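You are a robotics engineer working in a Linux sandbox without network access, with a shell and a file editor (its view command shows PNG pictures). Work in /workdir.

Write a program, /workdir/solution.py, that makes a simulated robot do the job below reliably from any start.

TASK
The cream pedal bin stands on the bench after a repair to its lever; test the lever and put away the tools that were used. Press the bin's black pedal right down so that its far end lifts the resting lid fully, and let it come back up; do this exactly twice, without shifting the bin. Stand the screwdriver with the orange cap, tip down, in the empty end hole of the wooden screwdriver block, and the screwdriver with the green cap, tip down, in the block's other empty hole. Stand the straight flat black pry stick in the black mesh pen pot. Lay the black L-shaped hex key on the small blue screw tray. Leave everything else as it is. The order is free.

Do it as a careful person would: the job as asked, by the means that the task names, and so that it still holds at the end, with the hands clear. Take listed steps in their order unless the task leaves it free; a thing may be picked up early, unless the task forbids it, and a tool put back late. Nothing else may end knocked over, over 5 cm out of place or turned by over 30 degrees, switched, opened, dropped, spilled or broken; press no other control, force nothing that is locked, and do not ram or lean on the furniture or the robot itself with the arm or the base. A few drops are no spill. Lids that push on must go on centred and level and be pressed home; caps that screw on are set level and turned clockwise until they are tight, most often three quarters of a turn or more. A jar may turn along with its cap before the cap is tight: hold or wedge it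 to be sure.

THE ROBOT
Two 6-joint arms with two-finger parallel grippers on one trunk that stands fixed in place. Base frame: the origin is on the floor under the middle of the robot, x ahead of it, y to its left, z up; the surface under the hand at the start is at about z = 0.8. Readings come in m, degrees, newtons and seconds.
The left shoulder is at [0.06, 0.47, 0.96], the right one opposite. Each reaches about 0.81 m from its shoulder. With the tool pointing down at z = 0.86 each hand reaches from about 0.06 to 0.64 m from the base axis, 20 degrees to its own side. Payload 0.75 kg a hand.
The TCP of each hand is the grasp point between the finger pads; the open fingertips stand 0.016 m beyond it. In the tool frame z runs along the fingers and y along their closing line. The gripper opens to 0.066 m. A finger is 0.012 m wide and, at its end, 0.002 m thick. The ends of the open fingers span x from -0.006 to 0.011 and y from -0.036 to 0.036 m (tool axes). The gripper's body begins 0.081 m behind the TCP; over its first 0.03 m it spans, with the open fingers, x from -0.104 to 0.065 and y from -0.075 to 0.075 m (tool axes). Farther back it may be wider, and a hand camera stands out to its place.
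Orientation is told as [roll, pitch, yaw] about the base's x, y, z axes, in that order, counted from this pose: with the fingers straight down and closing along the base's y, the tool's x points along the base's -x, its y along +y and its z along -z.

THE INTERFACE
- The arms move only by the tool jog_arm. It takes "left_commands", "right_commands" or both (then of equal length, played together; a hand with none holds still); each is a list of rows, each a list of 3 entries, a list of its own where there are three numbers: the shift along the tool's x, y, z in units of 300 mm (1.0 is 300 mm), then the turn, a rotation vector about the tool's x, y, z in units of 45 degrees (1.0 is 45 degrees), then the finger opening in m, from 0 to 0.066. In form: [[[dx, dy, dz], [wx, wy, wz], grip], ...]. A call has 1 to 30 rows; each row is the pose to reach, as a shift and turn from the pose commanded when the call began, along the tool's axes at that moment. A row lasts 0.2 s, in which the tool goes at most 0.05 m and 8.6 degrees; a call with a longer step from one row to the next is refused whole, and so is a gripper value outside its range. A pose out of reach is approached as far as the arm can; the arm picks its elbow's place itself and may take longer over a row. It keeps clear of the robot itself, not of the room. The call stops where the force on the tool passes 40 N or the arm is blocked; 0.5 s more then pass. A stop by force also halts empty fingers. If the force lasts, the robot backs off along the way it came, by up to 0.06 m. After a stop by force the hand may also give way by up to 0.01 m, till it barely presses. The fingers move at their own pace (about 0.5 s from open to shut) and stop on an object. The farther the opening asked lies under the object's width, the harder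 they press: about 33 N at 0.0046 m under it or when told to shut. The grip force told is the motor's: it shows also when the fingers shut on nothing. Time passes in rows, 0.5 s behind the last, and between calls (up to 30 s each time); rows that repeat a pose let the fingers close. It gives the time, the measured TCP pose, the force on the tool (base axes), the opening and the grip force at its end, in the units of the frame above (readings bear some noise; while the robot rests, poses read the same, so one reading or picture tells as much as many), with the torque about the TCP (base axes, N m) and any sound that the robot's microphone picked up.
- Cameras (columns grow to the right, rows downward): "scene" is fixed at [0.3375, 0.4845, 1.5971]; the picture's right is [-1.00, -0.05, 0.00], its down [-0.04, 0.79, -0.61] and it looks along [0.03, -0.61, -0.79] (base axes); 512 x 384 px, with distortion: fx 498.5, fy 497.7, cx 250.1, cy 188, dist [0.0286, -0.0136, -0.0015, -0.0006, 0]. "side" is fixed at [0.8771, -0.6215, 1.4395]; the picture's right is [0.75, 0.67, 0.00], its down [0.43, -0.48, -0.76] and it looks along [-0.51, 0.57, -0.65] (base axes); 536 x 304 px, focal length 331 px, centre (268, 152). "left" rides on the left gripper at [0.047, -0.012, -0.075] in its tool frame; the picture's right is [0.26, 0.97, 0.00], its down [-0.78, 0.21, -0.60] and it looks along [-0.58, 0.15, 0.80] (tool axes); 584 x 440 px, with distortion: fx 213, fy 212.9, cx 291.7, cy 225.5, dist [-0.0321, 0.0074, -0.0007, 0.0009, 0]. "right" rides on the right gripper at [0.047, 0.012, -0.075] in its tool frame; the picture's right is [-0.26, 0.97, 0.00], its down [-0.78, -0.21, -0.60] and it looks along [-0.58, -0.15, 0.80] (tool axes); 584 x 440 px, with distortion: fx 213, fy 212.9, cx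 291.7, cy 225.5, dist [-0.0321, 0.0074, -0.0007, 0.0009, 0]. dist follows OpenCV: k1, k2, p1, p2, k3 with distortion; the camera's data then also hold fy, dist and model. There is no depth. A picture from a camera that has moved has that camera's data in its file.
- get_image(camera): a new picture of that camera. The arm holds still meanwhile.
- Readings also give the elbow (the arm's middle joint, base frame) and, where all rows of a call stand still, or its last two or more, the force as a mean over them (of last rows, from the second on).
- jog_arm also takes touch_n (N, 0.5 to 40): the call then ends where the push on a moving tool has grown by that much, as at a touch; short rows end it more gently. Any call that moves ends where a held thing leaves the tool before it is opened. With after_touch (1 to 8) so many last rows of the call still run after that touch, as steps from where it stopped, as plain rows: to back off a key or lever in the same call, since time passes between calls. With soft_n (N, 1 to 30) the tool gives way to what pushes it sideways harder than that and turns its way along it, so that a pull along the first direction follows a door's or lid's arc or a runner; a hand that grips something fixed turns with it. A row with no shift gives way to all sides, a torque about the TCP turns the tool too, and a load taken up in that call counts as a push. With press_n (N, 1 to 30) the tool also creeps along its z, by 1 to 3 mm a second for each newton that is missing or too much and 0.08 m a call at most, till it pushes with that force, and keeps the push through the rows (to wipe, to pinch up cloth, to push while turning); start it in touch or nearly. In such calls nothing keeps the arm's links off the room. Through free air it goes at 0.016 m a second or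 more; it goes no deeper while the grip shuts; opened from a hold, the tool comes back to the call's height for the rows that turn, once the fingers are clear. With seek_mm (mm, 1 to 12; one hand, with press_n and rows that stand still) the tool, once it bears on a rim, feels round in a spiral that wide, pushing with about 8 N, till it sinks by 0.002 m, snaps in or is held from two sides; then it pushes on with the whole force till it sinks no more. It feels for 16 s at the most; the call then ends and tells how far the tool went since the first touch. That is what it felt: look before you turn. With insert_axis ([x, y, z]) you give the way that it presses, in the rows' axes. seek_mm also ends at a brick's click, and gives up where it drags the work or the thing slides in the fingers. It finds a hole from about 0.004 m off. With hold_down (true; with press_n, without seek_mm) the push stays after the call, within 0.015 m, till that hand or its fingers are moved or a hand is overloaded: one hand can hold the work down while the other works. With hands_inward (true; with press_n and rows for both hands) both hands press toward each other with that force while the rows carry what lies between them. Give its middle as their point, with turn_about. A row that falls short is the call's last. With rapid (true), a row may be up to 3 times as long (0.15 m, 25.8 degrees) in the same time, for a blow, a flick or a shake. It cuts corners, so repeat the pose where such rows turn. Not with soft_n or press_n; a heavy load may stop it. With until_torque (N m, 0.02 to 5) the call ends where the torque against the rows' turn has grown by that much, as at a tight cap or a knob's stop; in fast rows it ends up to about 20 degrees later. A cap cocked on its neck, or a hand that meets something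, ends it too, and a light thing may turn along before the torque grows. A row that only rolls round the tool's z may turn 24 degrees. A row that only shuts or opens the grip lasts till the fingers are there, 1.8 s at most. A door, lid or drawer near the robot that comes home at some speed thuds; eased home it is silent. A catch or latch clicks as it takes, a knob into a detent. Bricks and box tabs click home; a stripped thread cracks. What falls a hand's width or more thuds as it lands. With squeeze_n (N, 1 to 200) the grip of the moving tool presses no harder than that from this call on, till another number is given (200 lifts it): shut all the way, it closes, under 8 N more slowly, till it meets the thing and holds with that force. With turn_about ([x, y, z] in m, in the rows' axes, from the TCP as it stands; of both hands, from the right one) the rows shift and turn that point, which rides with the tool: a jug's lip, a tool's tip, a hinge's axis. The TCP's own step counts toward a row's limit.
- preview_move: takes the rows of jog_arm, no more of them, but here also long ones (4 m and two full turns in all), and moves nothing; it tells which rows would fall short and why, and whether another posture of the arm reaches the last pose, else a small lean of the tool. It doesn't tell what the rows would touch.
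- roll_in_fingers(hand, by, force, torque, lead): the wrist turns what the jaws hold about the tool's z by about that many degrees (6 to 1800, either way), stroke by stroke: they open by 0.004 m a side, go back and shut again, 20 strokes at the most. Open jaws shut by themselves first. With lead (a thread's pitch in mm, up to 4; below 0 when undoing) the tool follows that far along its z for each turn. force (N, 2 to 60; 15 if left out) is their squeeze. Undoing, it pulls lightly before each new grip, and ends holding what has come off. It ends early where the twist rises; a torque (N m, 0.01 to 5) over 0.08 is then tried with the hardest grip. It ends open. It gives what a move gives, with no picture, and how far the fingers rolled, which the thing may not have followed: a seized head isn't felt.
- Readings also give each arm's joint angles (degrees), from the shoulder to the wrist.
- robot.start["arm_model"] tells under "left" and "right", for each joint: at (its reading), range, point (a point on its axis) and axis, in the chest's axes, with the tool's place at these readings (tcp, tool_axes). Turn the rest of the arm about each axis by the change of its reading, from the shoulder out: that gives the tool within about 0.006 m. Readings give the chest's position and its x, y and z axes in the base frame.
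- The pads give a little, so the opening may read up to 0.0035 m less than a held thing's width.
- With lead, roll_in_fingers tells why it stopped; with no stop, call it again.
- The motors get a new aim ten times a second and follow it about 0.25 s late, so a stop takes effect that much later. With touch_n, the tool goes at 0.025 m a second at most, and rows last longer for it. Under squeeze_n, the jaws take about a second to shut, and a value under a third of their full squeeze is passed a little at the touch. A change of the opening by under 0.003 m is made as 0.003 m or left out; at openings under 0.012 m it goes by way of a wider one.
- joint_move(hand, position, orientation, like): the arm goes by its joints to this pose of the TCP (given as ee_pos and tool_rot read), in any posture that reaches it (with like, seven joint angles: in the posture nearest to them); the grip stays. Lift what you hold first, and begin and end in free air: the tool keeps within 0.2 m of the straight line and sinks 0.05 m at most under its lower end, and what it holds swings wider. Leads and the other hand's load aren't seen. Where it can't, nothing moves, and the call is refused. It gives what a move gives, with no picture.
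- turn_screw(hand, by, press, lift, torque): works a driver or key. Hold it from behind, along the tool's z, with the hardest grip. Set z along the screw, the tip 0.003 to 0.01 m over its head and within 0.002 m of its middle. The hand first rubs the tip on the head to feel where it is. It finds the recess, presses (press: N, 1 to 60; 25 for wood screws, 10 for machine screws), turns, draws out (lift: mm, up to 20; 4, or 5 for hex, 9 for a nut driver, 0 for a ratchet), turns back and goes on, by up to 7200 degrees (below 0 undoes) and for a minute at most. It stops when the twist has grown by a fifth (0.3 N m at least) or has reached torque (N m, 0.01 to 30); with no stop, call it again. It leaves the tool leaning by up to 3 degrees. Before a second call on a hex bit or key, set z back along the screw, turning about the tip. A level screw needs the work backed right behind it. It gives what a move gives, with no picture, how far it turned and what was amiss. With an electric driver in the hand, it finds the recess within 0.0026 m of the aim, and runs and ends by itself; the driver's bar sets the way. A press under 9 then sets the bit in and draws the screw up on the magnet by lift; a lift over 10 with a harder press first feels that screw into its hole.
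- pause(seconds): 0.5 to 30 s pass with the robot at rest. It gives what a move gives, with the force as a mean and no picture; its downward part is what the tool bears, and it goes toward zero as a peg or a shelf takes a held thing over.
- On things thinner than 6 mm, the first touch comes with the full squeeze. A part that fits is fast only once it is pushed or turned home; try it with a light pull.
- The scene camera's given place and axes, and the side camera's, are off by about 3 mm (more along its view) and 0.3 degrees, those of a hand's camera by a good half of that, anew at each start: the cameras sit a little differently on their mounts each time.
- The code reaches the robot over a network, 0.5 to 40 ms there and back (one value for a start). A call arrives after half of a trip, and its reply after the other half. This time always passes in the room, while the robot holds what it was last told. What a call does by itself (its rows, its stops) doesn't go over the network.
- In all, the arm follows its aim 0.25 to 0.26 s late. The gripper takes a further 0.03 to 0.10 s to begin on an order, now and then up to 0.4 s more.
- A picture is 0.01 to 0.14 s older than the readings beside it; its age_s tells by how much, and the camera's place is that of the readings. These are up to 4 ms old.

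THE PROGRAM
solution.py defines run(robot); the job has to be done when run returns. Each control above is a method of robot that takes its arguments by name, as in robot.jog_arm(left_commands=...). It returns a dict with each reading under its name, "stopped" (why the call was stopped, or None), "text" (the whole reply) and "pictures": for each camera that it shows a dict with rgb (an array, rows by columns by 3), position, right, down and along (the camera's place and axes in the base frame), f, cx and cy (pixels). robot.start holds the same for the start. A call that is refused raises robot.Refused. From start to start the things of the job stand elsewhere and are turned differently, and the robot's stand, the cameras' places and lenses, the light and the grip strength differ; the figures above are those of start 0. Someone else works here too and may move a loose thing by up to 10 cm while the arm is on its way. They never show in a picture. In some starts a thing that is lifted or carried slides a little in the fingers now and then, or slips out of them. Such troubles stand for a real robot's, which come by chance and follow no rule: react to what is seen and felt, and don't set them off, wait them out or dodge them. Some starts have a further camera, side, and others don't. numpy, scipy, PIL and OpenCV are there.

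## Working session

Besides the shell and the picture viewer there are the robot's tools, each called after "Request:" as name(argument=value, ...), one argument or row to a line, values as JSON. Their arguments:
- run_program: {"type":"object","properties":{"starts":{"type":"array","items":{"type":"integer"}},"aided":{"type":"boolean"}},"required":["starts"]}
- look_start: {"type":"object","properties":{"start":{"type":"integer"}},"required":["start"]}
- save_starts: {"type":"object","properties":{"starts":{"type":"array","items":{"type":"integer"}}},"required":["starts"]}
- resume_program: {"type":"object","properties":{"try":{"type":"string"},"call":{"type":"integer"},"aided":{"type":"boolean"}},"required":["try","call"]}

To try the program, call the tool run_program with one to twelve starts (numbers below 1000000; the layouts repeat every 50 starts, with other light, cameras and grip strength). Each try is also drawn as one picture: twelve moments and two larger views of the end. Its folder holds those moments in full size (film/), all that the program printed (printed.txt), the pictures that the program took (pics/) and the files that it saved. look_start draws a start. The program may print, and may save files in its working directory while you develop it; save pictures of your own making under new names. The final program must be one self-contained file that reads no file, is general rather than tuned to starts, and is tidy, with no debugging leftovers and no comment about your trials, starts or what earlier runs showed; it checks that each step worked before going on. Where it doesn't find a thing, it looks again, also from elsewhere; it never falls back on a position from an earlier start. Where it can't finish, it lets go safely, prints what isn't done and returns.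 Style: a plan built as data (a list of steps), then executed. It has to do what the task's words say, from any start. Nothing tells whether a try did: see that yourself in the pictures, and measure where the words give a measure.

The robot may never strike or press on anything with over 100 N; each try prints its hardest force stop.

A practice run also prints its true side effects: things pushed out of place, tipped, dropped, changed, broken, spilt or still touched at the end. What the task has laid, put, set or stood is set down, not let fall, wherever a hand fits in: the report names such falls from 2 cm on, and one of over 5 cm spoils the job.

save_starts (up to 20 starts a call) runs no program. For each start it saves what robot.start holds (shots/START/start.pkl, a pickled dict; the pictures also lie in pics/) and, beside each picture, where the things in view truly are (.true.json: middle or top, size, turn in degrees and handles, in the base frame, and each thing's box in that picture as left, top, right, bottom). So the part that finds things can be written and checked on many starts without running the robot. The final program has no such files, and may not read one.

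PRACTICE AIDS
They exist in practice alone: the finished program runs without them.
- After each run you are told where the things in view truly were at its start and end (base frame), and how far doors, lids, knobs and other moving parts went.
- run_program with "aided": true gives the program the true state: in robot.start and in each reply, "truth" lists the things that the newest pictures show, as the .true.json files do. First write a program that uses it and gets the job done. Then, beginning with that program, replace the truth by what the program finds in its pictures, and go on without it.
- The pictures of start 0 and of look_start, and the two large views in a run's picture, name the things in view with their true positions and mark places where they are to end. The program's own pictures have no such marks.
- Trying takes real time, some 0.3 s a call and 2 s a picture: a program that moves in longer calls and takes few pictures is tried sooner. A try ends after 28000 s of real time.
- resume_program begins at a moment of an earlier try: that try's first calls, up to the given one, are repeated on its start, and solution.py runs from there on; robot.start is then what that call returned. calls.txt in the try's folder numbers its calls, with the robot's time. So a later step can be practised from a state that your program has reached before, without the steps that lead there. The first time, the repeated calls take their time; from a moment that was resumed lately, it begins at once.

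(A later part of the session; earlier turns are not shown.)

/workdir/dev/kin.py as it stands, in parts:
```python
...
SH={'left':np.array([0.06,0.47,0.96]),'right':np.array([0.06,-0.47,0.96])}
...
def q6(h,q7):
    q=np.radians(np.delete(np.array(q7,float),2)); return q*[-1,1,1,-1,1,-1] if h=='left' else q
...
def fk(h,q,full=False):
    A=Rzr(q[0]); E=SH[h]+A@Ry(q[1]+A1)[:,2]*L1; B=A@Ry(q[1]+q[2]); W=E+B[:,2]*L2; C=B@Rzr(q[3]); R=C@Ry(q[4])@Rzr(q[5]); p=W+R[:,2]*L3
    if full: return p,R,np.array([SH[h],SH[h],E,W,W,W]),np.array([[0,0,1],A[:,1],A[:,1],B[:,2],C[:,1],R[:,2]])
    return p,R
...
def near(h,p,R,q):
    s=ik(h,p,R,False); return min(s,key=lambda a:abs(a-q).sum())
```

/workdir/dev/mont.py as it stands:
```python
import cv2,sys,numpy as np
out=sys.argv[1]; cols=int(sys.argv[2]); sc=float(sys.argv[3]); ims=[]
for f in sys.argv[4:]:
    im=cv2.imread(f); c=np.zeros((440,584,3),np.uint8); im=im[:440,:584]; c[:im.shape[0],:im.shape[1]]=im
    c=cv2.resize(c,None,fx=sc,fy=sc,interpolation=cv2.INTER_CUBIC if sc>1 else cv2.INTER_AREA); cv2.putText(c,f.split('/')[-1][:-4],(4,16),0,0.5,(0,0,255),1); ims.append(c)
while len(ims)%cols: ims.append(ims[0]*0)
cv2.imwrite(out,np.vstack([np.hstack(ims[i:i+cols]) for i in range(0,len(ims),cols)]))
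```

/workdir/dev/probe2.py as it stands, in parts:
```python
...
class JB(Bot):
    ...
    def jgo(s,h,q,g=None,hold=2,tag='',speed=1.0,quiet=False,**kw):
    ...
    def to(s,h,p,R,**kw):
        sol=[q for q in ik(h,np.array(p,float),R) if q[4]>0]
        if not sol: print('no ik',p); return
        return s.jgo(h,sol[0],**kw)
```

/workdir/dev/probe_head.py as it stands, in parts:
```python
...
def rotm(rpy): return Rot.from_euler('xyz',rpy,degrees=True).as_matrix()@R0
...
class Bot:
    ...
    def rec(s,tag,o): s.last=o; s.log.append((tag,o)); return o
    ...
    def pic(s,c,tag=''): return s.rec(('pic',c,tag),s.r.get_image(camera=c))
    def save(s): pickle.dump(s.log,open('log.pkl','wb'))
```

```bash
cd /workdir; cat > dev/an2.py <<'E'
import sys,pickle; sys.path.insert(0,'/workdir/dev')
from kin import *
np.set_printoptions(precision=2,suppress=True,linewidth=220,sign=' ')
def skew(v): return np.array([[0,-v[2],v[1]],[v[2],0,-v[0]],[-v[1],v[0],0]])
def grav(h,q):
    p,R,P,A=fk(h,q,True); E,W=P[2],P[3]
    ms=[(0.8,P[0]+0.7*(E-P[0]),1),(0.32,E+0.35*(W-E),2),(0.41,E+0.83*(W-E),3),(0.115,W+R[:,2]*0.045,4),(0.25,W+R[:,2]*0.075,5),(0.42,p+R@[-0.02,0,-0.095],5),(0.17,p+R@[0,0,-0.06],5)]
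    return np.array([sum(A[j]@np.cross(c-P[j],[0,0,-9.81*m]) for m,c,k in ms if k>=j) for j in range(6)])
def run(files,feat,show=False):
  for f in files:
    am,D=pickle.load(open(f+'/err.pkl','rb'))
    for h in('right','left'):
        rows=[];ys=[];Ws=[];prev=None;meta=[]
        for d in D:
            if d['hand']!=h: continue
            q=q6(h,d['q']); dirn=np.zeros(6) if prev is None else np.sign(q-prev); prev=q
            if d['n']<50: continue
            p,R,P,A=fk(h,q,True); c=d['t0']; J=np.vstack([A.T,np.cross(A,c-P).T]); g=grav(h,q)
            M=np.block([[R,np.zeros((3,3))],[np.zeros((3,3)),R]])
            cols=[(J,np.radians(3)*np.ones(6)),(M,np.r_[[np.radians(0.2)]*3,[0.002]*3])]
            if 'g' in feat: cols.append((J[:,1:]*g[1:]/np.array([6,4,1,1,0.3]),np.radians(2)*np.ones(5)))
            if 's' in feat: cols.append((J[:,3:]*np.tanh(g[3:]/0.02),np.radians(1)*np.ones(3)))
            if 'd' in feat: cols.append((J*dirn,np.radians(1)*np.ones(6)))
            if 't' in feat: cols.append((np.block([[R,np.zeros((3,3))],[-skew(c-p)@R,R]]),np.r_[[np.radians(2)]*3,[0.005]*3]))
            if 'b' in feat: cols.append((np.block([[np.eye(3),np.zeros((3,3))],[-skew(c-SH[h]),np.eye(3)]]),np.r_[[np.radians(1)]*3,[0.005]*3]))
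            if 'p' in feat: cols.append((np.vstack([A.T,np.cross(A,c-p).T]),np.radians(3)*np.ones(6)))
            rows.append(np.hstack([a for a,b in cols])); sd=np.concatenate([b for a,b in cols]); ys.append(np.r_[Rot.from_matrix(d['Q']).as_rotvec(),d['t']-d['t0']])
            Ws.append(np.linalg.inv(np.linalg.inv(d['H'])*0.6+np.diag([np.radians(0.15)**2]*3+[0.001**2]*3))); meta.append((q,g,c-p,J))
        w=np.ones(len(rows))
        for it in range(8):
            H=np.diag(1/sd**2)+sum(k*a.T@W@a for a,W,k in zip(rows,Ws,w)); x=np.linalg.solve(H,sum(k*a.T@W@y for a,W,y,k in zip(rows,Ws,ys,w)))
            r=np.array([y-a@x for a,y in zip(rows,ys)]); chi=np.array([a@W@a for a,W in zip(r,Ws)]); w=1/(1+chi/20)
        e=np.array([a[3:]-np.cross(a[:3],m[2]) for a,m in zip(r,meta)])
        print(f[-10:],h,feat,'n',len(r),'medchi %.1f'%np.median(chi),'rot',np.degrees(np.median(abs(r[:,:3]),0))*1.5,'tcp',np.median(abs(e),0)*1500)
        if show:
            xx=np.where(sd<0.0036,x*1000,np.degrees(x)); print(xx)
            if show>1:
              for a,b,m,c in zip(r,e,meta,chi): print('   ',np.degrees(m[0]).round(),m[1],np.degrees(a[:3]),b*1000,round(c))
if __name__=='__main__':
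    for feat in['','g','s','d','t','b','p','gs','gsd','gp','gsdtb']: run(sys.argv[1:],feat,1)
E
python3 dev/an2.py runs/005_start0
```

```text
005_start0 right  n 21 medchi 9.3 rot [ 0.51  0.66  0.3 ] tcp [ 3.59  2.    2.24]
[-0.16  1.04 -1.34 -0.71  2.74  0.04 -0.45 -3.09 -0.01  1.33  0.42 -3.39]
005_start0 left  n 23 medchi 7.8 rot [ 0.52  0.51  0.42] tcp [ 2.44  1.87  2.51]
[-0.98  0.05  0.24  2.59 -0.9  -2.41 -0.3  -1.28 -0.23 -0.85  0.28 -1.31]
005_start0 right g n 21 medchi 8.8 rot [ 0.53  0.65  0.24] tcp [ 3.61  2.13  2.09]
[-0.18  1.69 -2.61 -0.65  2.73  0.04  0.3  -3.82  0.    1.63  0.42 -3.71 -0.48  1.2  -0.2  -0.38 -0.98]
005_start0 left g n 23 medchi 8.0 rot [ 0.48  0.48  0.38] tcp [ 2.41  1.83  2.46]
[-0.98  0.41 -0.61  2.59 -0.82 -2.41 -0.39 -1.38 -0.24 -0.82  0.33 -1.59 -0.22  0.78  0.04 -0.43 -0.56]
005_start0 right s n 21 medchi 9.4 rot [ 0.59  0.61  0.25] tcp [ 3.78  2.02  2.4 ]
[-0.15  1.05 -1.32 -0.69  2.71  0.05 -0.33 -3.4   0.    1.39  0.38 -3.46 -0.02  0.02 -0.11]
005_start0 left s n 23 medchi 8.3 rot [ 0.47  0.47  0.39] tcp [ 2.43  1.9   2.43]
[-0.99  0.04  0.26  2.6  -0.87 -2.43 -0.51 -1.37 -0.23 -0.85  0.31 -1.27  0.02 -0.05 -0.07]
005_start0 right d n 21 medchi 8.8 rot [ 0.54  0.63  0.29] tcp [ 3.53  2.38  2.14]
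[-0.15  1.04 -1.31 -0.73  2.72  0.06 -0.6  -2.98 -0.01  1.26  0.4  -3.51 -0.03 -0.02 -0.   -0.   -0.   -0.05]
005_start0 left d n 23 medchi 7.7 rot [ 0.46  0.5   0.4 ] tcp [ 2.43  1.95  2.36]
[-0.99  0.08  0.25  2.6  -0.93 -2.42 -0.38 -1.4  -0.24 -0.81  0.26 -1.71  0.01 -0.05 -0.03  0.02  0.06 -0.04]
005_start0 right t n 21 medchi 9.1 rot [ 0.53  0.66  0.33] tcp [ 3.8   2.1   2.29]
[-0.17  1.1  -1.34 -0.71  2.72  0.02  0.01 -0.1  -0.    0.17  0.06 -0.55 -0.04 -0.21  0.01  0.06  0.02 -0.2 ]
005_start0 left t n 23 medchi 7.8 rot [ 0.53  0.51  0.41] tcp [ 2.35  1.92  2.59]
[-0.98  0.08  0.22  2.59 -0.9  -1.67 -0.02 -0.14 -0.17 -0.13  0.04 -0.22 -0.02 -0.07 -0.74 -0.05  0.01 -0.08]
005_start0 right b n 21 medchi 8.9 rot [ 0.61  0.61  0.32] tcp [ 3.52  1.79  2.08]
[ 0.16 -0.15 -0.18 -0.42  2.64  0.38 -0.46 -3.46  0.05  1.33  0.22 -3.07 -0.35 -0.07  0.02  0.37  0.06 -0.06]
005_start0 left b n 23 medchi 8.1 rot [ 0.44  0.51  0.35] tcp [ 2.85  1.63  2.58]
[-0.63  0.73 -0.18  2.42 -0.7  -2.13 -0.1  -0.06 -0.13 -1.31  0.22 -2.49 -0.36 -0.45 -0.07 -0.16 -0.03 -0.13]
005_start0 right p n 21 medchi 8.1 rot [ 0.57  0.58  0.26] tcp [ 3.12  2.41  2.77]
[-0.5   0.71 -1.01  0.15  2.12  0.18 -1.18 -3.76  0.09  1.65 -0.07 -2.72  0.63  0.08  0.08 -0.9   0.57  0.18]
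005_start0 left p n 23 medchi 8.1 rot [ 0.53  0.52  0.32] tcp [ 2.79  1.75  1.62]
[-1.36  0.1   0.4   3.6  -1.01 -0.82 -0.27 -0.35 -0.06 -1.1   0.15 -2.43  1.13 -0.31 -0.31 -1.13  0.44 -0.82]
005_start0 right gs n 21 medchi 8.3 rot [ 0.54  0.64  0.29] tcp [ 3.7   2.11  2.1 ]
[-0.18  1.68 -2.56 -0.66  2.69  0.04  0.32 -3.85  0.01  1.69  0.4  -3.86 -0.47  1.18 -0.34 -0.71  0.33  0.03  0.07 -0.16]
005_start0 left gs n 23 medchi 7.9 rot [ 0.45  0.45  0.36] tcp [ 2.35  1.86  2.41]
[-0.98  0.42 -0.56  2.59 -0.83 -2.42 -0.5  -1.34 -0.24 -0.82  0.34 -1.62 -0.23  0.75 -0.05 -0.39  0.57  0.02 -0.03 -0.13]
005_start0 right gsd n 21 medchi 8.5 rot [ 0.53  0.64  0.22] tcp [ 3.69  2.48  2.09]
[-0.16  1.73 -2.53 -0.67  2.68  0.06 -0.01 -3.71  0.01  1.57  0.38 -3.9  -0.51  1.17 -0.41 -0.71  0.37  0.04  0.07 -0.16 -0.03  0.   -0.01 -0.04 -0.01 -0.04]
005_start0 left gsd n 23 medchi 7.6 rot [ 0.47  0.46  0.34] tcp [ 2.36  1.94  2.47]
[-1.    0.14 -0.53  2.61 -0.87 -2.43 -0.42 -1.55 -0.24 -0.84  0.28 -1.55 -0.05  0.72  0.05 -0.15  0.57  0.02 -0.02 -0.11  0.01 -0.05 -0.04  0.04  0.06 -0.01]
005_start0 right gp n 21 medchi 8.5 rot [ 0.48  0.59  0.24] tcp [ 3.29  2.18  2.66]
[-0.49  1.07 -2.31  0.1   2.02  0.21 -0.23 -4.37  0.09  1.87  0.01 -3.14 -0.28  1.32 -0.3  -0.27 -1.02  0.68  0.02  0.02 -0.77  0.7   0.21]
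005_start0 left gp n 23 medchi 7.2 rot [ 0.45  0.53  0.32] tcp [ 2.73  1.74  1.7 ]
[-1.34  0.67 -0.22  3.54 -0.84 -0.82 -0.37 -0.16 -0.06 -1.08  0.19 -3.21 -0.29  0.46 -0.09 -0.47 -0.32  1.11 -0.31 -0.31 -1.07  0.34 -0.82]
005_start0 right gsdtb n 21 medchi 8.7 rot [ 0.43  0.7   0.22] tcp [ 3.77  1.96  2.13]
[ 0.16  0.25 -0.39 -0.3   2.64  0.27  0.03 -0.12  0.03  0.23  0.06 -0.82 -0.33 -0.08 -0.8  -0.67  0.31  0.04  0.02 -0.2  -0.01  0.    0.   -0.05 -0.04 -0.   -0.01 -0.26  0.12  0.08  0.02 -0.29 -0.61  0.15  0.02  0.34
 -0.01 -0.16]
005_start0 left gsdtb n 23 medchi 8.0 rot [ 0.48  0.54  0.31] tcp [ 2.61  1.66  2.36]
[-0.61  1.31 -1.42  2.45 -0.65 -1.47 -0.05 -0.17 -0.1  -0.19  0.03 -0.54 -0.28  0.84 -0.12 -0.35  0.28  0.02  0.04 -0.06  0.01 -0.02 -0.01  0.04  0.06 -0.01  0.    0.02 -0.66 -0.07  0.01 -0.19 -0.22 -0.35 -0.07 -0.19
  0.   -0.13]
```

```bash
cd /workdir; python3 dev/an0.py runs/005_start100 >/dev/null; python3 - <<'E'
import sys; sys.path.insert(0,'dev')
from an2 import *
run(['runs/005_start0'],'',2); run(['runs/005_start100'],'',1); run(['runs/005_start100'],'gsdtb',1)
E
```

```text
005_start0 right  n 21 medchi 9.3 rot [ 0.51  0.66  0.3 ] tcp [ 3.59  2.    2.24]
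[-0.16  1.04 -1.34 -0.71  2.74  0.04 -0.45 -3.09 -0.01  1.33  0.42 -3.39]
    [ 50.   4.  81.   0.  96.  50.] [ 0.    5.89  4.17  0.06  0.04 -0.  ] [ 0.38 -0.31  0.11] [-2.08 -2.66 -2.92] 7
    [ 30.  24.  74.  17.  95.  44.] [ 0.    7.83  3.97 -0.21 -0.14  0.  ] [ 0.61 -0.05  0.2 ] [ 2.11 -0.27 -0.95] 10
    [ 52.  27.  65.   0.  71.  15.] [ 0.    8.62  4.48  0.02  0.34  0.01] [-0.68  0.79 -0.46] [ 4.47  2.71 -0.04] 9
    [ 29.   5.  94.   8. 100. -11.] [ 0.    5.75  3.86 -0.13 -0.22  0.02] [-0.33  0.27  0.03] [ 1.08  1.31  2.2 ] 6
    [ 55.  20.  70. -25.  73.  71.] [ 0.    7.96  4.42  0.43  0.25  0.01] [-0.48 -1.18  0.3 ] [-5.7   1.32 -3.23] 10
    [  44.   12.   88.   -7.   66. -130.] [ 0.    6.94  4.25  0.04  0.17 -0.01] [ 0.66 -0.78 -0.1 ] [-4.53 -1.97 -0.04] 13
    [  39.   22.   67.    7.  100.   65.] [ 0.    7.74  4.03 -0.03 -0.11 -0.01] [-0.34  0.04 -0.15] [ 0.99  2.11  0.88] 5
    [ 53.  19.  77. -22.  72.  78.] [ 0.    7.73  4.31  0.39  0.17  0.01] [-0.55 -1.27  0.24] [-4.99  0.64 -4.54] 12
    [ 47.  19.  72.  14.  84.  46.] [ 0.    7.66  4.28 -0.16  0.13  0.02] [-0.15  0.19 -0.04] [ 0.87  0.48  1.23] 2
    [ 57.  23.  69. -20.  82.  -8.] [ 0.    8.08  4.32  0.29  0.17 -0.03] [-0.07 -0.75  0.15] [-5.89 -0.23  0.42] 8
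    [ 35.   1.  94. -12.  78. -13.] [ 0.    5.7   4.32  0.16  0.19 -0.02] [-0.13  1.61 -0.21] [ 6.94  2.98  5.25] 15
    [ 52.  10.  85. -11.  86. -41.] [ 0.    6.65  4.17  0.11  0.04 -0.01] [ 0.1   0.05 -0.27] [-0.11 -0.64 -0.59] 4
    [ 64.  24.  73. -31.  80.  97.] [ 0.    8.07  4.18  0.52  0.02  0.01] [ 0.62  0.2   0.42] [-0.33 -3.74  1.1 ] 14
    [ 51.  31.  52.  -3. 108. 111.] [ 0.    8.44  3.91  0.12 -0.2  -0.01] [-0.34 -1.74  0.42] [-8.65 -0.55 -4.25] 9
    [ 48.   7. 100. -31.  58.  63.] [ 0.    6.36  4.28  0.43  0.2  -0.  ] [-0.29 -1.55  0.3 ] [-5.25 -1.34 -5.7 ] 18
    [ 57.  21.  79. -32.  56. 167.] [ 0.    8.01  4.38  0.42  0.22  0.05] [ 0.03  0.7   0.22] [ 2.39 -0.02  1.5 ] 7
    [ 58.  -0.  98. -16.  66.   3.] [ 0.    5.69  4.43  0.22  0.3  -0.02] [ 0.8   0.16  0.35] [ 3.37 -5.34 -2.64] 25
    [41. 14. 85. -1. 72. 90.] [ 0.    7.13  4.22  0.09  0.13  0.01] [-1.12 -1.59  0.08] [-3.16  3.38 -7.84] 20
    [ 46.  15.  85.  17.  63.  19.] [ 0.    7.4   4.43 -0.19  0.32  0.03] [ 0.52  0.01  0.16] [ 0.9  -2.23  0.09] 6
    [ 43.  33.  53.  -4. 105. 116.] [ 0.    8.63  3.93  0.13 -0.2  -0.01] [-0.27 -0.44  0.11] [-1.71  2.3   1.38] 10
    [ 56.  21.  69.   0.  86.  49.] [ 0.    7.82  4.27  0.06  0.13  0.01] [-0.12  0.22  0.08] [ 0.72 -0.53  1.53] 3
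005_start0 left  n 23 medchi 7.8 rot [ 0.52  0.51  0.42] tcp [ 2.44  1.87  2.51]
[-0.98  0.05  0.24  2.59 -0.9  -2.41 -0.3  -1.28 -0.23 -0.85  0.28 -1.31]
    [-60.  18.  62.  -0. 101. -60.] [ 0.    7.34  4.1  -0.07  0.03  0.  ] [ 0.85 -0.76  0.28] [-3.41 -4.79  1.29] 11
    [-52.  33.  58.  -7.  68.  12.] [ 0.    9.22  4.54  0.11  0.39 -0.  ] [-0.25 -0.35  0.43] [-2.19  0.01 -2.28] 6
    [ -56.   26.   63.  -16.   75. -114.] [ 0.    8.45  4.34  0.17  0.19 -0.01] [-0.43 -0.11 -0.28] [ 0.73  1.87 -1.57] 4
    [-58.  37.  45.  20.  82. -90.] [ 0.    9.35  4.33 -0.38  0.24 -0.02] [ 0.86  0.79  0.75] [-3.74 -2.44 11.26] 26
    [-74.  42.  36.  34.  92. -74.] [ 0.    9.55  4.19 -0.56  0.19 -0.  ] [-0.04  0.8   0.74] [-5.02 -1.38  9.56] 17
    [-55.  39.  50.  10.  82. -12.] [ 0.    9.57  4.36 -0.17  0.21  0.01] [-0.23  0.04 -0.07] [ 0.38  0.48 -1.39] 3
    [-54.  25.  66. -11.  82. -86.] [ 0.    8.2   4.25  0.1   0.11 -0.01] [-0.63  0.19 -0.25] [ 1.63  2.31 -1.81] 2
    [-69.  37.  51.  20.  84. -46.] [ 0.    9.34  4.33 -0.36  0.18  0.01] [ 0.77  0.02  0.48] [-2.86 -2.84  2.06] 14
    [-62.  20.  81.   8.  50.   2.] [ 0.    8.03  4.59 -0.09  0.51  0.01] [-0.35  0.13  0.16] [ 1.35  0.09 -2.08] 7
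    [-59.  32.  50.  14.  92. 129.] [ 0.    8.75  4.14 -0.15  0.04 -0.01] [ 0.73 -1.08  0.08] [-7.71 -2.05  2.67] 29
    [-72.  32.  55.  23.  77. -54.] [ 0.    9.02  4.42 -0.4   0.27  0.  ] [ 0.87 -0.    0.51] [-3.25 -3.87  1.87] 19
    [-55.  30.  63.  -9.  70. 120.] [ 0.    8.78  4.38  0.21  0.23  0.03] [-0.35  0.11  0.03] [ 0.47  1.31 -1.17] 5
    [-60.  39.  50.  10.  67. -88.] [ 0.    9.69  4.5  -0.23  0.35 -0.03] [-0.24  0.25 -0.18] [ 0.86  1.18 -0.05] 2
    [-70.  39.  51.  21.  94.  84.] [ 0.    9.27  4.09 -0.25 -0.05 -0.  ] [-0.01  0.23  0.15] [ 0.75 -0.07 -0.14] 2
    [-57.  39.  40.  -9.  90. -56.] [ 0.    9.49  4.29  0.08  0.22 -0.02] [-0.16 -0.46 -0.02] [-0.84  0.78 -0.74] 5
    [ -64.   40.   43.    6.   77. -135.] [ 0.    9.59  4.37 -0.15  0.27 -0.03] [-0.05 -0.66 -0.04] [-1.59  0.85 -0.96] 9
    [-60.  27.  70.   3.  53. -45.] [ 0.    8.79  4.61 -0.09  0.5  -0.03] [-0.31  0.34 -0.22] [ 2.51  0.99 -0.69] 8
    [-57.  28.  65.   7.  61. -59.] [ 0.    8.84  4.58 -0.16  0.44 -0.03] [-0.16  0.54  0.28] [ 1.02  0.96  0.92] 8
    [-73.  28.  68.  30.  74. -56.] [ 0.    8.59  4.34 -0.49  0.16  0.01] [ 0.79  0.11  0.49] [-3.33 -3.25  2.52] 18
    [ -61.   24.   74.   -6.   56. -137.] [ 0.    8.33  4.45  0.03  0.34 -0.02] [ 0.44 -0.71  0.33] [-5.72 -1.25  1.37] 20
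    [-58.  29.  68.   4.  58. -22.] [ 0.    8.91  4.56 -0.08  0.45 -0.01] [ 0.96 -0.52  0.7 ] [-7.44 -1.74  3.5 ] 32
    [-55.  41.  37. -19. 104.  64.] [ 0.    9.34  4.04  0.34  0.01 -0.01] [-0.31 -0.35 -0.28] [-1.26  0.77 -1.91] 6
    [-55.  20.  73.  -6.  64.  -2.] [ 0.    8.03  4.58  0.07  0.44 -0.01] [-0.26 -0.1   0.07] [ 0.13  0.72 -1.67] 2
5_start100 right  n 20 medchi 9.7 rot [ 0.59  0.56  0.32] tcp [ 2.55  2.54  1.87]
[-0.23  0.95 -1.14 -0.77  2.58 -0.17 -3.12 -4.9   0.31  0.24 -2.27 -0.25]
5_start100 left  n 23 medchi 7.1 rot [ 0.53  0.53  0.47] tcp [ 3.52  1.73  2.56]
[-1.12  0.47 -0.39  2.82 -0.77 -2.71 -1.18 -1.55 -0.36 -0.4   1.25 -1.35]
5_start100 right gsdtb n 20 medchi 8.5 rot [ 0.63  0.54  0.26] tcp [ 2.6   2.58  2.4 ]
[ 0.22  0.28  0.43 -0.4   2.42  0.24  0.06 -0.1   0.06  0.05 -0.34 -0.21 -0.23 -0.69 -0.46 -0.12  0.3  -0.03 -0.01 -0.26 -0.02  0.01  0.01 -0.02 -0.03  0.03 -0.23 -0.43  0.11  0.02 -0.12 -0.07 -0.55  0.13  0.02  0.36
 -0.06 -0.  ]
5_start100 left gsdtb n 23 medchi 6.2 rot [ 0.46  0.45  0.36] tcp [ 3.12  1.43  2.52]
[-0.58  1.49 -1.32  2.62 -0.4  -1.59 -0.05 -0.12 -0.15 -0.11  0.19 -0.74 -0.32  0.5  -0.29 -0.47  0.57  0.02 -0.08 -0.12  0.01 -0.    0.02  0.05  0.07  0.02 -0.06  0.01 -0.71 -0.04  0.07 -0.27 -0.27 -0.38 -0.06 -0.22
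 -0.13 -0.27]
```

```bash
cd /workdir; python3 - <<'E'
import sys; sys.path.insert(0,'dev')
from an2 import *
A=pickle.load(open('runs/005_start0/err.pkl','rb'))[1]; B=pickle.load(open('runs/005_start100/err.pkl','rb'))[1]
prev=None
for a,b in zip(A,B):
    h=a['hand']; q=q6(h,a['q']); p,R,P,Ax=fk(h,q,True); s=''
    for d in(a,b):
        w=Rot.from_matrix(d['Q']).as_rotvec(); W=P[3]; ew=d['t']+d['Q']@(W-d['t0'])-W
        s+=f" {np.degrees(np.linalg.solve(Ax[3:].T,w))} {(ew*1000).round()} n{d['n']}"
    print(h[0],np.degrees(q).round(),grav(h,q)[3:],np.sign(q-prev)[3:] if prev is not None else '',s); prev=q
E
```

```text
r [ 50.   4.  81.   0.  96.  50.] [ 0.06  0.04 -0.  ]   [-0.82  1.83  0.08] [-1. -0.  1.] n129 [-0.86  1.46 -0.06] [-1. -5. -3.] n124
l [-60.  18.  62.  -0. 101. -60.] [-0.07  0.03  0.  ] [-1.  1. -1.]  [ 3.77 -0.26 -1.5 ] [-12. -12.   1.] n57 [ 2.61 -0.21 -1.9 ] [-3. -9.  1.] n60
r [ 49.  29.  63.  18.  78. -94.] [-0.35  0.14 -0.02] [ 1. -1. -1.]  [-0.44 -4.68 -0.45] [-29. -30. -19.] n29 [-0.1  -3.45 -0.58] [-21. -23. -18.] n34
r [ 30.  24.  74.  17.  95.  44.] [-0.21 -0.14  0.  ] [-1.  1.  1.]  [-0.35  2.01 -0.26] [ 6. -1.  1.] n89 [-0.44  1.75 -0.33] [ 5. -4. -2.] n92
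r [ 54.  36.  50.  -1.  88. -91.] [-0.07  0.09 -0.01] [-1. -1. -1.]  [-0.09  3.39  0.23] [ 13.   4.   3.] n40 [-0.46  3.31  0.06] [11.  7. -1.] n41
r [ 52.  27.  65.   0.  71.  15.] [ 0.02  0.34  0.01] [ 1. -1.  1.]  [-0.73  3.29  0.7 ] [ 8.  6.  2.] n72 [-0.41  2.59  0.16] [ 8.  1. -0.] n75
r [ 29.   5.  94.   8. 100. -11.] [-0.13 -0.22  0.02] [ 1.  1. -1.]  [-0.75  2.65  0.22] [ 7.  4.  6.] n96 [-0.62  2.45  0.17] [ 8.  1.  1.] n86
r [ 55.  20.  70. -25.  73.  71.] [ 0.43  0.25  0.01] [-1. -1.  1.]  [-2.16  2.08  0.22] [-9.  6. -5.] n105 [-2.65  1.81  0.05] [-9.  4. -9.] n100
r [  44.   12.   88.   -7.   66. -130.] [ 0.04  0.17 -0.01] [ 1. -1. -1.]  [-0.79  1.61  0.46] [-2. -2.  2.] n54 [-0.99  1.66  0.37] [-3.  1. -2.] n41
r [  39.   22.   67.    7.  100.   65.] [-0.03 -0.11 -0.01] [ 1.  1.  1.]  [-1.06  2.56  0.32] [ 5.  6.  3.] n71 [ 1.03  3.22  0.13] [19. -6.  7.] n64
r [ 53.  19.  77. -22.  72.  78.] [ 0.39  0.17  0.01] [-1. -1.  1.]  [-2.33  2.14  0.41] [-8.  6. -5.] n93 [-2.81  1.68  0.24] [-10.   2.  -9.] n98
r [ 47.  19.  72.  14.  84.  46.] [-0.16  0.13  0.02] [ 1.  1. -1.]  [-0.8   2.5   0.23] [ 4.  3.  4.] n118 [-0.99  2.31  0.16] [ 5.  1. -1.] n105
r [ 57.  23.  69. -20.  82.  -8.] [ 0.29  0.17 -0.03] [-1. -1. -1.]  [-1.37  1.97  0.29] [-7.  2.  1.] n89 [-1.02  2.26  0.13] [ 0.  3. -1.] n91
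r [ 35.   1.  94. -12.  78. -13.] [ 0.16  0.19 -0.02] [ 1. -1. -1.]  [ 0.19  3.7   0.09] [ 15.   5.  10.] n88 [-0.73  2.36  0.31] [ 7.  3.  1.] n93
r [ 52.  10.  85. -11.  86. -41.] [ 0.11  0.04 -0.01] [ 1.  1. -1.]  [-0.46  2.37  0.5 ] [ 4.  1.  3.] n100 [-0.69  1.99  0.53] [ 4.  2. -2.] n102
r [ 64.  24.  73. -31.  80.  97.] [ 0.52  0.02  0.01] [-1. -1.  1.]  [-0.5   1.91  0.19] [ 0. -1.  2.] n100 [-0.73  1.69  0.05] [ 1. -6. -1.] n88
r [ 51.  31.  52.  -3. 108. 111.] [ 0.12 -0.2  -0.01] [ 1.  1.  1.]  [-2.55  1.64 -0.42] [-12.   5.  -3.] n70 [-3.37  1.18 -0.79] [-20.   2.  -8.] n68
r [ 48.   7. 100. -31.  58.  63.] [ 0.43  0.2  -0.  ] [-1. -1. -1.]  [-2.71  1.8   1.08] [-9.  3. -7.] n76 [-0.89  1.81 -0.09] [ 4. -5. -2.] n82
r [ 57.  21.  79. -32.  56. 167.] [ 0.42  0.22  0.05] [-1. -1.  1.]  [-0.09  2.87 -0.13] [ 7.  4.  5.] n96 [-0.54  2.64 -0.06] [ 4.  2.  0.] n99
r [ 58.  -0.  98. -16.  66.   3.] [ 0.22  0.3  -0.02] [ 1.  1. -1.]  [-0.15  1.64  0.02] [ 6. -6.  0.] n77 [-0.11  2.15 -0.04] [11. -2.  1.] n68
r [41. 14. 85. -1. 72. 90.] [ 0.09  0.13  0.01] [ 1.  1.  1.]  [-2.87  1.95  0.52] [-5. 11. -6.] n59 [-2.85  2.17  0.43] [-4.  9. -8.] n60
r [ 46.  15.  85.  17.  63.  19.] [-0.19  0.32  0.03] [ 1. -1. -1.]  [-0.25  1.94 -0.22] [ 4. -3.  1.] n67 [-0.16  1.56 -0.51] [ 5. -5. -3.] n68
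r [ 43.  33.  53.  -4. 105. 116.] [ 0.13 -0.2  -0.01] [-1.  1.  1.]  [-1.38  2.36  0.04] [ 1.  7.  2.] n75 [-1.42  3.17  0.27] [ 5.  7. -3.] n68
r [ 56.  21.  69.   0.  86.  49.] [ 0.06  0.13  0.01] [ 1. -1. -1.]  [-0.72  2.53  0.13] [ 3.  3.  4.] n126 [-0.93  2.27  0.05] [ 4.  0. -1.] n112
l [-52.  33.  58.  -7.  68.  12.] [ 0.11  0.39 -0.  ] [-1. -1. -1.]  [ 2.5  -1.03 -1.82] [-10.  -5.  -3.] n83 [ 2.7  -1.28 -1.96] [-10.  -6.  -4.] n76
l [ -56.   26.   63.  -16.   75. -114.] [ 0.17  0.19 -0.01] [-1.  1. -1.]  [ 2.17 -0.62 -1.14] [-6. -1. -3.] n70 [ 2.37 -0.74 -1.06] [-8. -2. -4.] n63
l [-58.  37.  45.  20.  82. -90.] [-0.38  0.24 -0.02] [ 1.  1.  1.]  [ 2.33  0.4  -1.74] [ -9. -11.  12.] n60 [ 2.44  0.2  -1.91] [ -9. -11.  10.] n65
l [-74.  42.  36.  34.  92. -74.] [-0.56  0.19 -0.  ] [ 1.  1.  1.]  [ 1.86 -0.55 -2.09] [-12.  -6.  11.] n94 [ 2.33 -0.68 -2.08] [-11.  -6.   6.] n98
l [-55.  39.  50.  10.  82. -12.] [-0.17  0.21  0.01] [-1. -1.  1.]  [ 2.3  -1.03 -1.36] [-7. -4. -2.] n69 [ 2.73 -0.84 -1.88] [-10.  -6.   1.] n71
l [-54.  25.  66. -11.  82. -86.] [ 0.1   0.11 -0.01] [-1.  1. -1.]  [ 1.99 -0.75 -1.18] [-4.  0. -3.] n55 [ 2.18 -1.01 -1.07] [-5. -0. -5.] n60
l [-69.  37.  51.  20.  84. -46.] [-0.36  0.18  0.01] [ 1.  1.  1.]  [ 2.81 -0.16 -1.6 ] [-11. -10.   2.] n111 [ 2.93 -0.32 -1.78] [-10. -10.   1.] n118
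l [-62.  20.  81.   8.  50.   2.] [-0.09  0.51  0.01] [-1. -1.  1.]  [ 1.76 -1.05 -1.31] [-5. -3. -3.] n92 [ 3.45 -1.36 -2.59] [-16.  -6.  -4.] n98
l [-59.  32.  50.  14.  92. 129.] [-0.15  0.04 -0.01] [ 1.  1.  1.]  [ 3.73 -0.77 -1.29] [-19. -10.   1.] n88 [ 3.75 -0.98 -1.49] [-19. -11.  -0.] n91
l [-72.  32.  55.  23.  77. -54.] [-0.4   0.27  0.  ] [ 1. -1. -1.]  [ 2.71 -0.09 -1.52] [-12. -10.   2.] n127 [ 2.94 -0.9  -1.9 ] [-12.  -5.  -0.] n139
l [-55.  30.  63.  -9.  70. 120.] [ 0.21  0.23  0.03] [-1. -1.  1.]  [ 1.92 -0.65 -1.39] [-7. -2. -2.] n89 [ 1.73 -0.73 -1.4 ] [-4. -5. -2.] n90
l [-60.  39.  50.  10.  67. -88.] [-0.23  0.35 -0.03] [ 1. -1. -1.]  [ 1.83 -0.89 -1.18] [-6. -2. -0.] n69 [ 2.01 -1.11 -1.31] [-7. -2. -3.] n68
l [-70.  39.  51.  21.  94.  84.] [-0.25 -0.05 -0.  ] [ 1.  1.  1.]  [ 2.36 -0.89 -1.51] [-8. -4. -1.] n75 [ 2.65 -0.43 -1.65] [ -6. -10.  -1.] n84
l [-57.  39.  40.  -9.  90. -56.] [ 0.08  0.22 -0.02] [-1. -1. -1.]  [ 2.76 -0.86 -1.38] [-9. -4. -1.] n103 [ 2.99 -0.66 -1.89] [-11.  -7.   1.] n111
l [ -64.   40.   43.    6.   77. -135.] [-0.15  0.27 -0.03] [ 1. -1. -1.]  [ 2.8  -1.   -1.32] [-12.  -2.  -2.] n91 [ 2.71 -1.03 -1.45] [-12.  -4.  -3.] n94
l [-60.  27.  70.   3.  53. -45.] [-0.09  0.5  -0.03] [-1. -1.  1.]  [ 1.43 -0.82 -0.89] [-3. -1. -1.] n116 [ 1.71 -0.88 -1.21] [-3. -3. -2.] n132
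l [-57.  28.  65.   7.  61. -59.] [-0.16  0.44 -0.03] [ 1.  1. -1.]  [ 1.73 -0.56 -1.57] [-4. -3.  1.] n76 [ 2.21 -0.66 -1.89] [-7. -4.  0.] n82
l [-73.  28.  68.  30.  74. -56.] [-0.49  0.16  0.01] [ 1.  1.  1.]  [ 2.56 -0.23 -1.45] [-11.  -9.   3.] n108 [ 3.4  -0.19 -1.87] [-15. -11.   0.] n110
l [ -61.   24.   74.   -6.   56. -137.] [ 0.03  0.34 -0.02] [-1. -1. -1.]  [ 3.22 -0.46 -1.85] [-16.  -6.   1.] n93 [ 3.1  -0.6  -1.97] [-16.  -7.   1.] n92
l [-58.  29.  68.   4.  58. -22.] [-0.08  0.45 -0.01] [ 1.  1.  1.]  [ 3.49 -0.15 -2.19] [-17. -10.   4.] n107 [ 3.55 -0.38 -2.33] [-15. -10.   2.] n112
l [-55.  41.  37. -19. 104.  64.] [ 0.34  0.01 -0.01] [-1.  1.  1.]  [ 2.69 -0.7  -1.15] [-9. -5. -2.] n62 [ 2.78 -0.84 -1.3 ] [-8. -6. -3.] n62
l [-55.  20.  73.  -6.  64.  -2.] [ 0.07  0.44 -0.01] [ 1. -1. -1.]  [ 2.13 -0.86 -1.42] [-6. -3. -2.] n98 [ 2.25 -1.01 -1.65] [-5. -4. -3.] n102
```

```bash
cd /workdir; cat > solution.py <<'E'
import sys; sys.path.insert(0,'/workdir/dev')
from probe2 import *
def run(robot):
    b=JB(robot)
    try:
        b.to('left',[0.25,0.45,1.08],rotm([0,0,0]),quiet=True)
        for p,r in[([0.40,-0.15,1.0],[0,0,0]),([0.47,-0.38,0.90],[0,0,17]),([0.455,-0.37,0.90],[0,0,100]),([0.36,-0.235,0.88],[0,0,0]),([0.33,-0.21,0.87],[0,0,70]),([0.36,-0.11,0.87],[0,0,90]),([0.37,-0.01,0.88],[0,0,80]),([0.38,0.02,0.92],[0,-10,0]),
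                   ([0.45,0.03,0.92],[0,-15,20]),([0.49,0.0,0.90],[0,-30,45]),([0.44,0.0,0.88],[0,-30,25]),([0.33,0.03,0.93],[0,-15,90]),([0.42,0.0,1.05],[0,-55,25])]:
            if b.to('right',p,rotm(r),quiet=True,hold=4): b.pic('right')
        b.to('right',[0.40,-0.10,1.0],rotm([0,0,0]),quiet=True)
        b.to('left',[0.38,0.10,1.03],rotm([0,-50,-90]),quiet=True,hold=4)
        for g in(0.066,0.03,0.0):
            for yaw in(0,90):
                b.to('right',[0.40,-0.10,1.0],rotm([0,0,yaw]),g=g,quiet=True,hold=5); b.pic('left')
            b.pic('right')
        b.to('right',[0.40,-0.10,1.0],rotm([0,0,0]),g=0.014,quiet=True,hold=5); b.pic('right'); b.pic('scene'); b.pic('side')
        b.to('left',[0.25,0.45,1.08],rotm([0,0,0]),quiet=True)
        b.to('right',[0.30,-0.15,0.95],rotm([0,0,0]),quiet=True)
        for d in([0.3,0,0.25],[0.3,0,0.33],[0.2,0,0.4],[0.5,0,0.4],[0.8,0,0.4]):
            print(d,robot.preview_move(right_commands=[[d,[0,0,0],0.014]])['text'])
        b.to('right',[0.52,-0.10,1.0],rotm([0,-90,10]),quiet=True)
        q=b.qc['right'].copy(); p,R=fk('right',q)
        for k in range(10):
            b.jgo('right',near('right',p+[0,0,-0.003*k],R,q),speed=0.02,hold=0,tag='slow'); print(b.last['right_ee_pos']); o=b.rec(('pause',),robot.pause(seconds=1)); print('   ',o['right_ee_pos'],o['right_ft_force'])
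    finally: b.save()
E
```

```text
(no output)
```

Request:
run_program(
  starts=[0],
)

```text
start 0: the program ran to its end; ended at 112 s after 74 calls; force stops 0; side effects: none; picture: runs/006_start0/film.png
truly, at the start (base frame, m): star driver middle [0.402, -0.03, 0.807], turned -90.0 degrees; orange driver's hole top [0.61, -0.096, 0.805], turned -90.0 degrees; five point driver middle [0.422, -0.15, 0.807], turned -90.0 degrees; green driver's hole top [0.61, -0.132, 0.805], turned -90.0 degrees; nylon pry stick middle [0.359, 0.04, 0.802], turned 162.0 degrees; pen pot middle [0.329, 0.165, 0.849], turned -157.0 degrees; hex key middle [0.332, -0.23, 0.802], turned 136.0 degrees; screw tray middle [0.455, -0.382, 0.804], turned -163.0 degrees; pedal middle [0.569, 0.079, 0.839], turned to -0.0 degrees (shut 0.0, open 6.0); flat driver middle [0.611, -0.204, 0.872], turned -90.0 degrees; cross driver middle [0.611, -0.168, 0.872], turned -90.0 degrees; battery link middle [0.429, -0.415, 0.804], turned -155.0 degrees; driver block middle [0.61, -0.15, 0.821], turned -90.0 degrees; pedal bin lid middle [0.709, 0.129, 1.163], turned to -0.0 degrees (shut 0.0, open 94.0)
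truly, at the end (base frame, m): star driver middle [0.402, -0.03, 0.807], turned -90.0 degrees; orange driver's hole top [0.61, -0.096, 0.805], turned -90.0 degrees; five point driver middle [0.422, -0.15, 0.807], turned -90.0 degrees; green driver's hole top [0.61, -0.132, 0.805], turned -90.0 degrees; nylon pry stick middle [0.359, 0.04, 0.802], turned 162.0 degrees; pen pot middle [0.329, 0.165, 0.849], turned -157.0 degrees; hex key middle [0.332, -0.23, 0.802], turned 136.0 degrees; screw tray middle [0.455, -0.382, 0.804], turned -163.0 degrees; pedal middle [0.569, 0.079, 0.839], turned to -0.0 degrees (shut 0.0, open 6.0); cross driver middle [0.611, -0.168, 0.872], turned -90.0 degrees; flat driver middle [0.611, -0.204, 0.872], turned -90.0 degrees; driver block middle [0.61, -0.15, 0.821], turned -90.0 degrees; pedal bin middle [0.71, 0.13, 0.972], turned -70.0 degrees; pedal bin lid middle [0.709, 0.129, 1.163], turned to -0.0 degrees (shut 0.0, open 94.0); port board middle [0.782, -0.292, 0.817], turned -90.0 degrees; battery link middle [0.429, -0.415, 0.804], turned -155.0 degrees
truly, parts that move: pedal turns from 0 (shut) to 6 (open) degrees: -0 at the start, -0 to -0 on the way, -0 at the end; pedal bin lid turns from 0 (shut) to 94 (open) degrees: -0 at the start, -0 to -0 on the way, -0 at the end; laptop lid turns from 0 (shut) to 125 (open) degrees: -0 at the start, -0 to -0 on the way, -0 at the end
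no ik [0.45, 0.03, 0.92]
[0.3, 0, 0.25] every row is in reach
[0.3, 0, 0.33] every row is in reach
[0.2, 0, 0.4] every row is in reach
[0.5, 0, 0.4] right hand would fall short: row 1 (row 1: the arm would meet the robot's body; short by 0.029 m and 0.0 degrees; no clear posture reaches the last pose from here)
[0.8, 0, 0.4] right hand would fall short: row 1 (row 1: the arm would meet the robot's body; short by 0.045 m and 0.0 degrees; no clear posture reaches the last pose from here)
slow right 84.9 lag [ 0.2 -0.3 -0.5  0.4  0.1 -0.2] F [0.8, 4.0, 4.3] None
[0.5194, -0.0979, 1.0056]
    [0.5194, -0.0981, 1.0051] [-0.2, 3.4, 3.4]
slow right 87.8 lag [ 0.1 -0.5 -0.4  0.4 -0.3 -0.4] F [0.2, 0.7, 4.1] None
[0.5198, -0.0986, 1.0036]
    [0.5197, -0.0986, 1.0029] [0.3, -0.7, 5.0]
slow right 90.7 lag [ 0.1 -0.7 -0.4  0.7 -0.6 -0.6] F [0.1, 0.8, 6.4] None
[0.5197, -0.0982, 1.0006]
    [0.5197, -0.0983, 1.0001] [0.0, 0.6, 5.5]
slow right 93.6 lag [ 0.1 -0.5 -0.4  0.6 -0.6 -0.5] F [0.2, 0.0, 5.7] None
[0.5196, -0.0983, 0.9963]
    [0.5195, -0.0984, 0.9959] [-0.2, -0.6, 4.4]
slow right 96.5 lag [ 0.1 -0.4 -0.3  0.6 -0.8 -0.5] F [-1.1, -2.7, 5.1] None
[0.5197, -0.0979, 0.9921]
    [0.5198, -0.0981, 0.9919] [-2.0, -2.1, 5.7]
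slow right 99.4 lag [ 0.1 -0.6 -0.4  0.5 -0.7 -0.4] F [0.1, -0.4, 6.2] None
[0.5199, -0.0978, 0.9902]
    [0.52, -0.098, 0.9899] [-0.3, -0.2, 4.7]
slow right 102.2 lag [ 0.  -0.5 -0.3  0.4 -0.7 -0.3] F [0.0, -0.5, 5.7] None
[0.5201, -0.0981, 0.9864]
    [0.5201, -0.0984, 0.9861] [2.0, 2.0, 4.7]
slow right 105.1 lag [ 0.  -0.6 -0.4  0.4 -0.6 -0.3] F [0.5, 1.0, 5.7] None
[0.5198, -0.0983, 0.9844]
    [0.5201, -0.0986, 0.9839] [-0.1, 0.0, 4.7]
slow right 108.0 lag [ 0.  -0.3 -0.3  0.4 -0.7 -0.3] F [-2.4, -2.7, 5.0] None
[0.5203, -0.0986, 0.9789]
    [0.5203, -0.0986, 0.9787] [-2.4, -3.0, 4.9]
slow right 110.9 lag [ 0.  -0.6 -0.3  0.3 -0.6 -0.3] F [2.9, 3.3, 5.8] None
[0.5203, -0.0986, 0.9785]
    [0.5203, -0.0989, 0.9782] [0.9, 2.5, 5.6]
```

```bash
cd /workdir; ls runs/006_start0/pics/*.png | wc -l; F=($(ls runs/006_start0/pics/*.png | grep -v 000_)); python3 dev/mont.py dev/s0.png 3 1 ${F[@]:1:11}; python3 dev/mont.py dev/s1.png 3 1 ${F[@]:12:12}
```

```text
28
```

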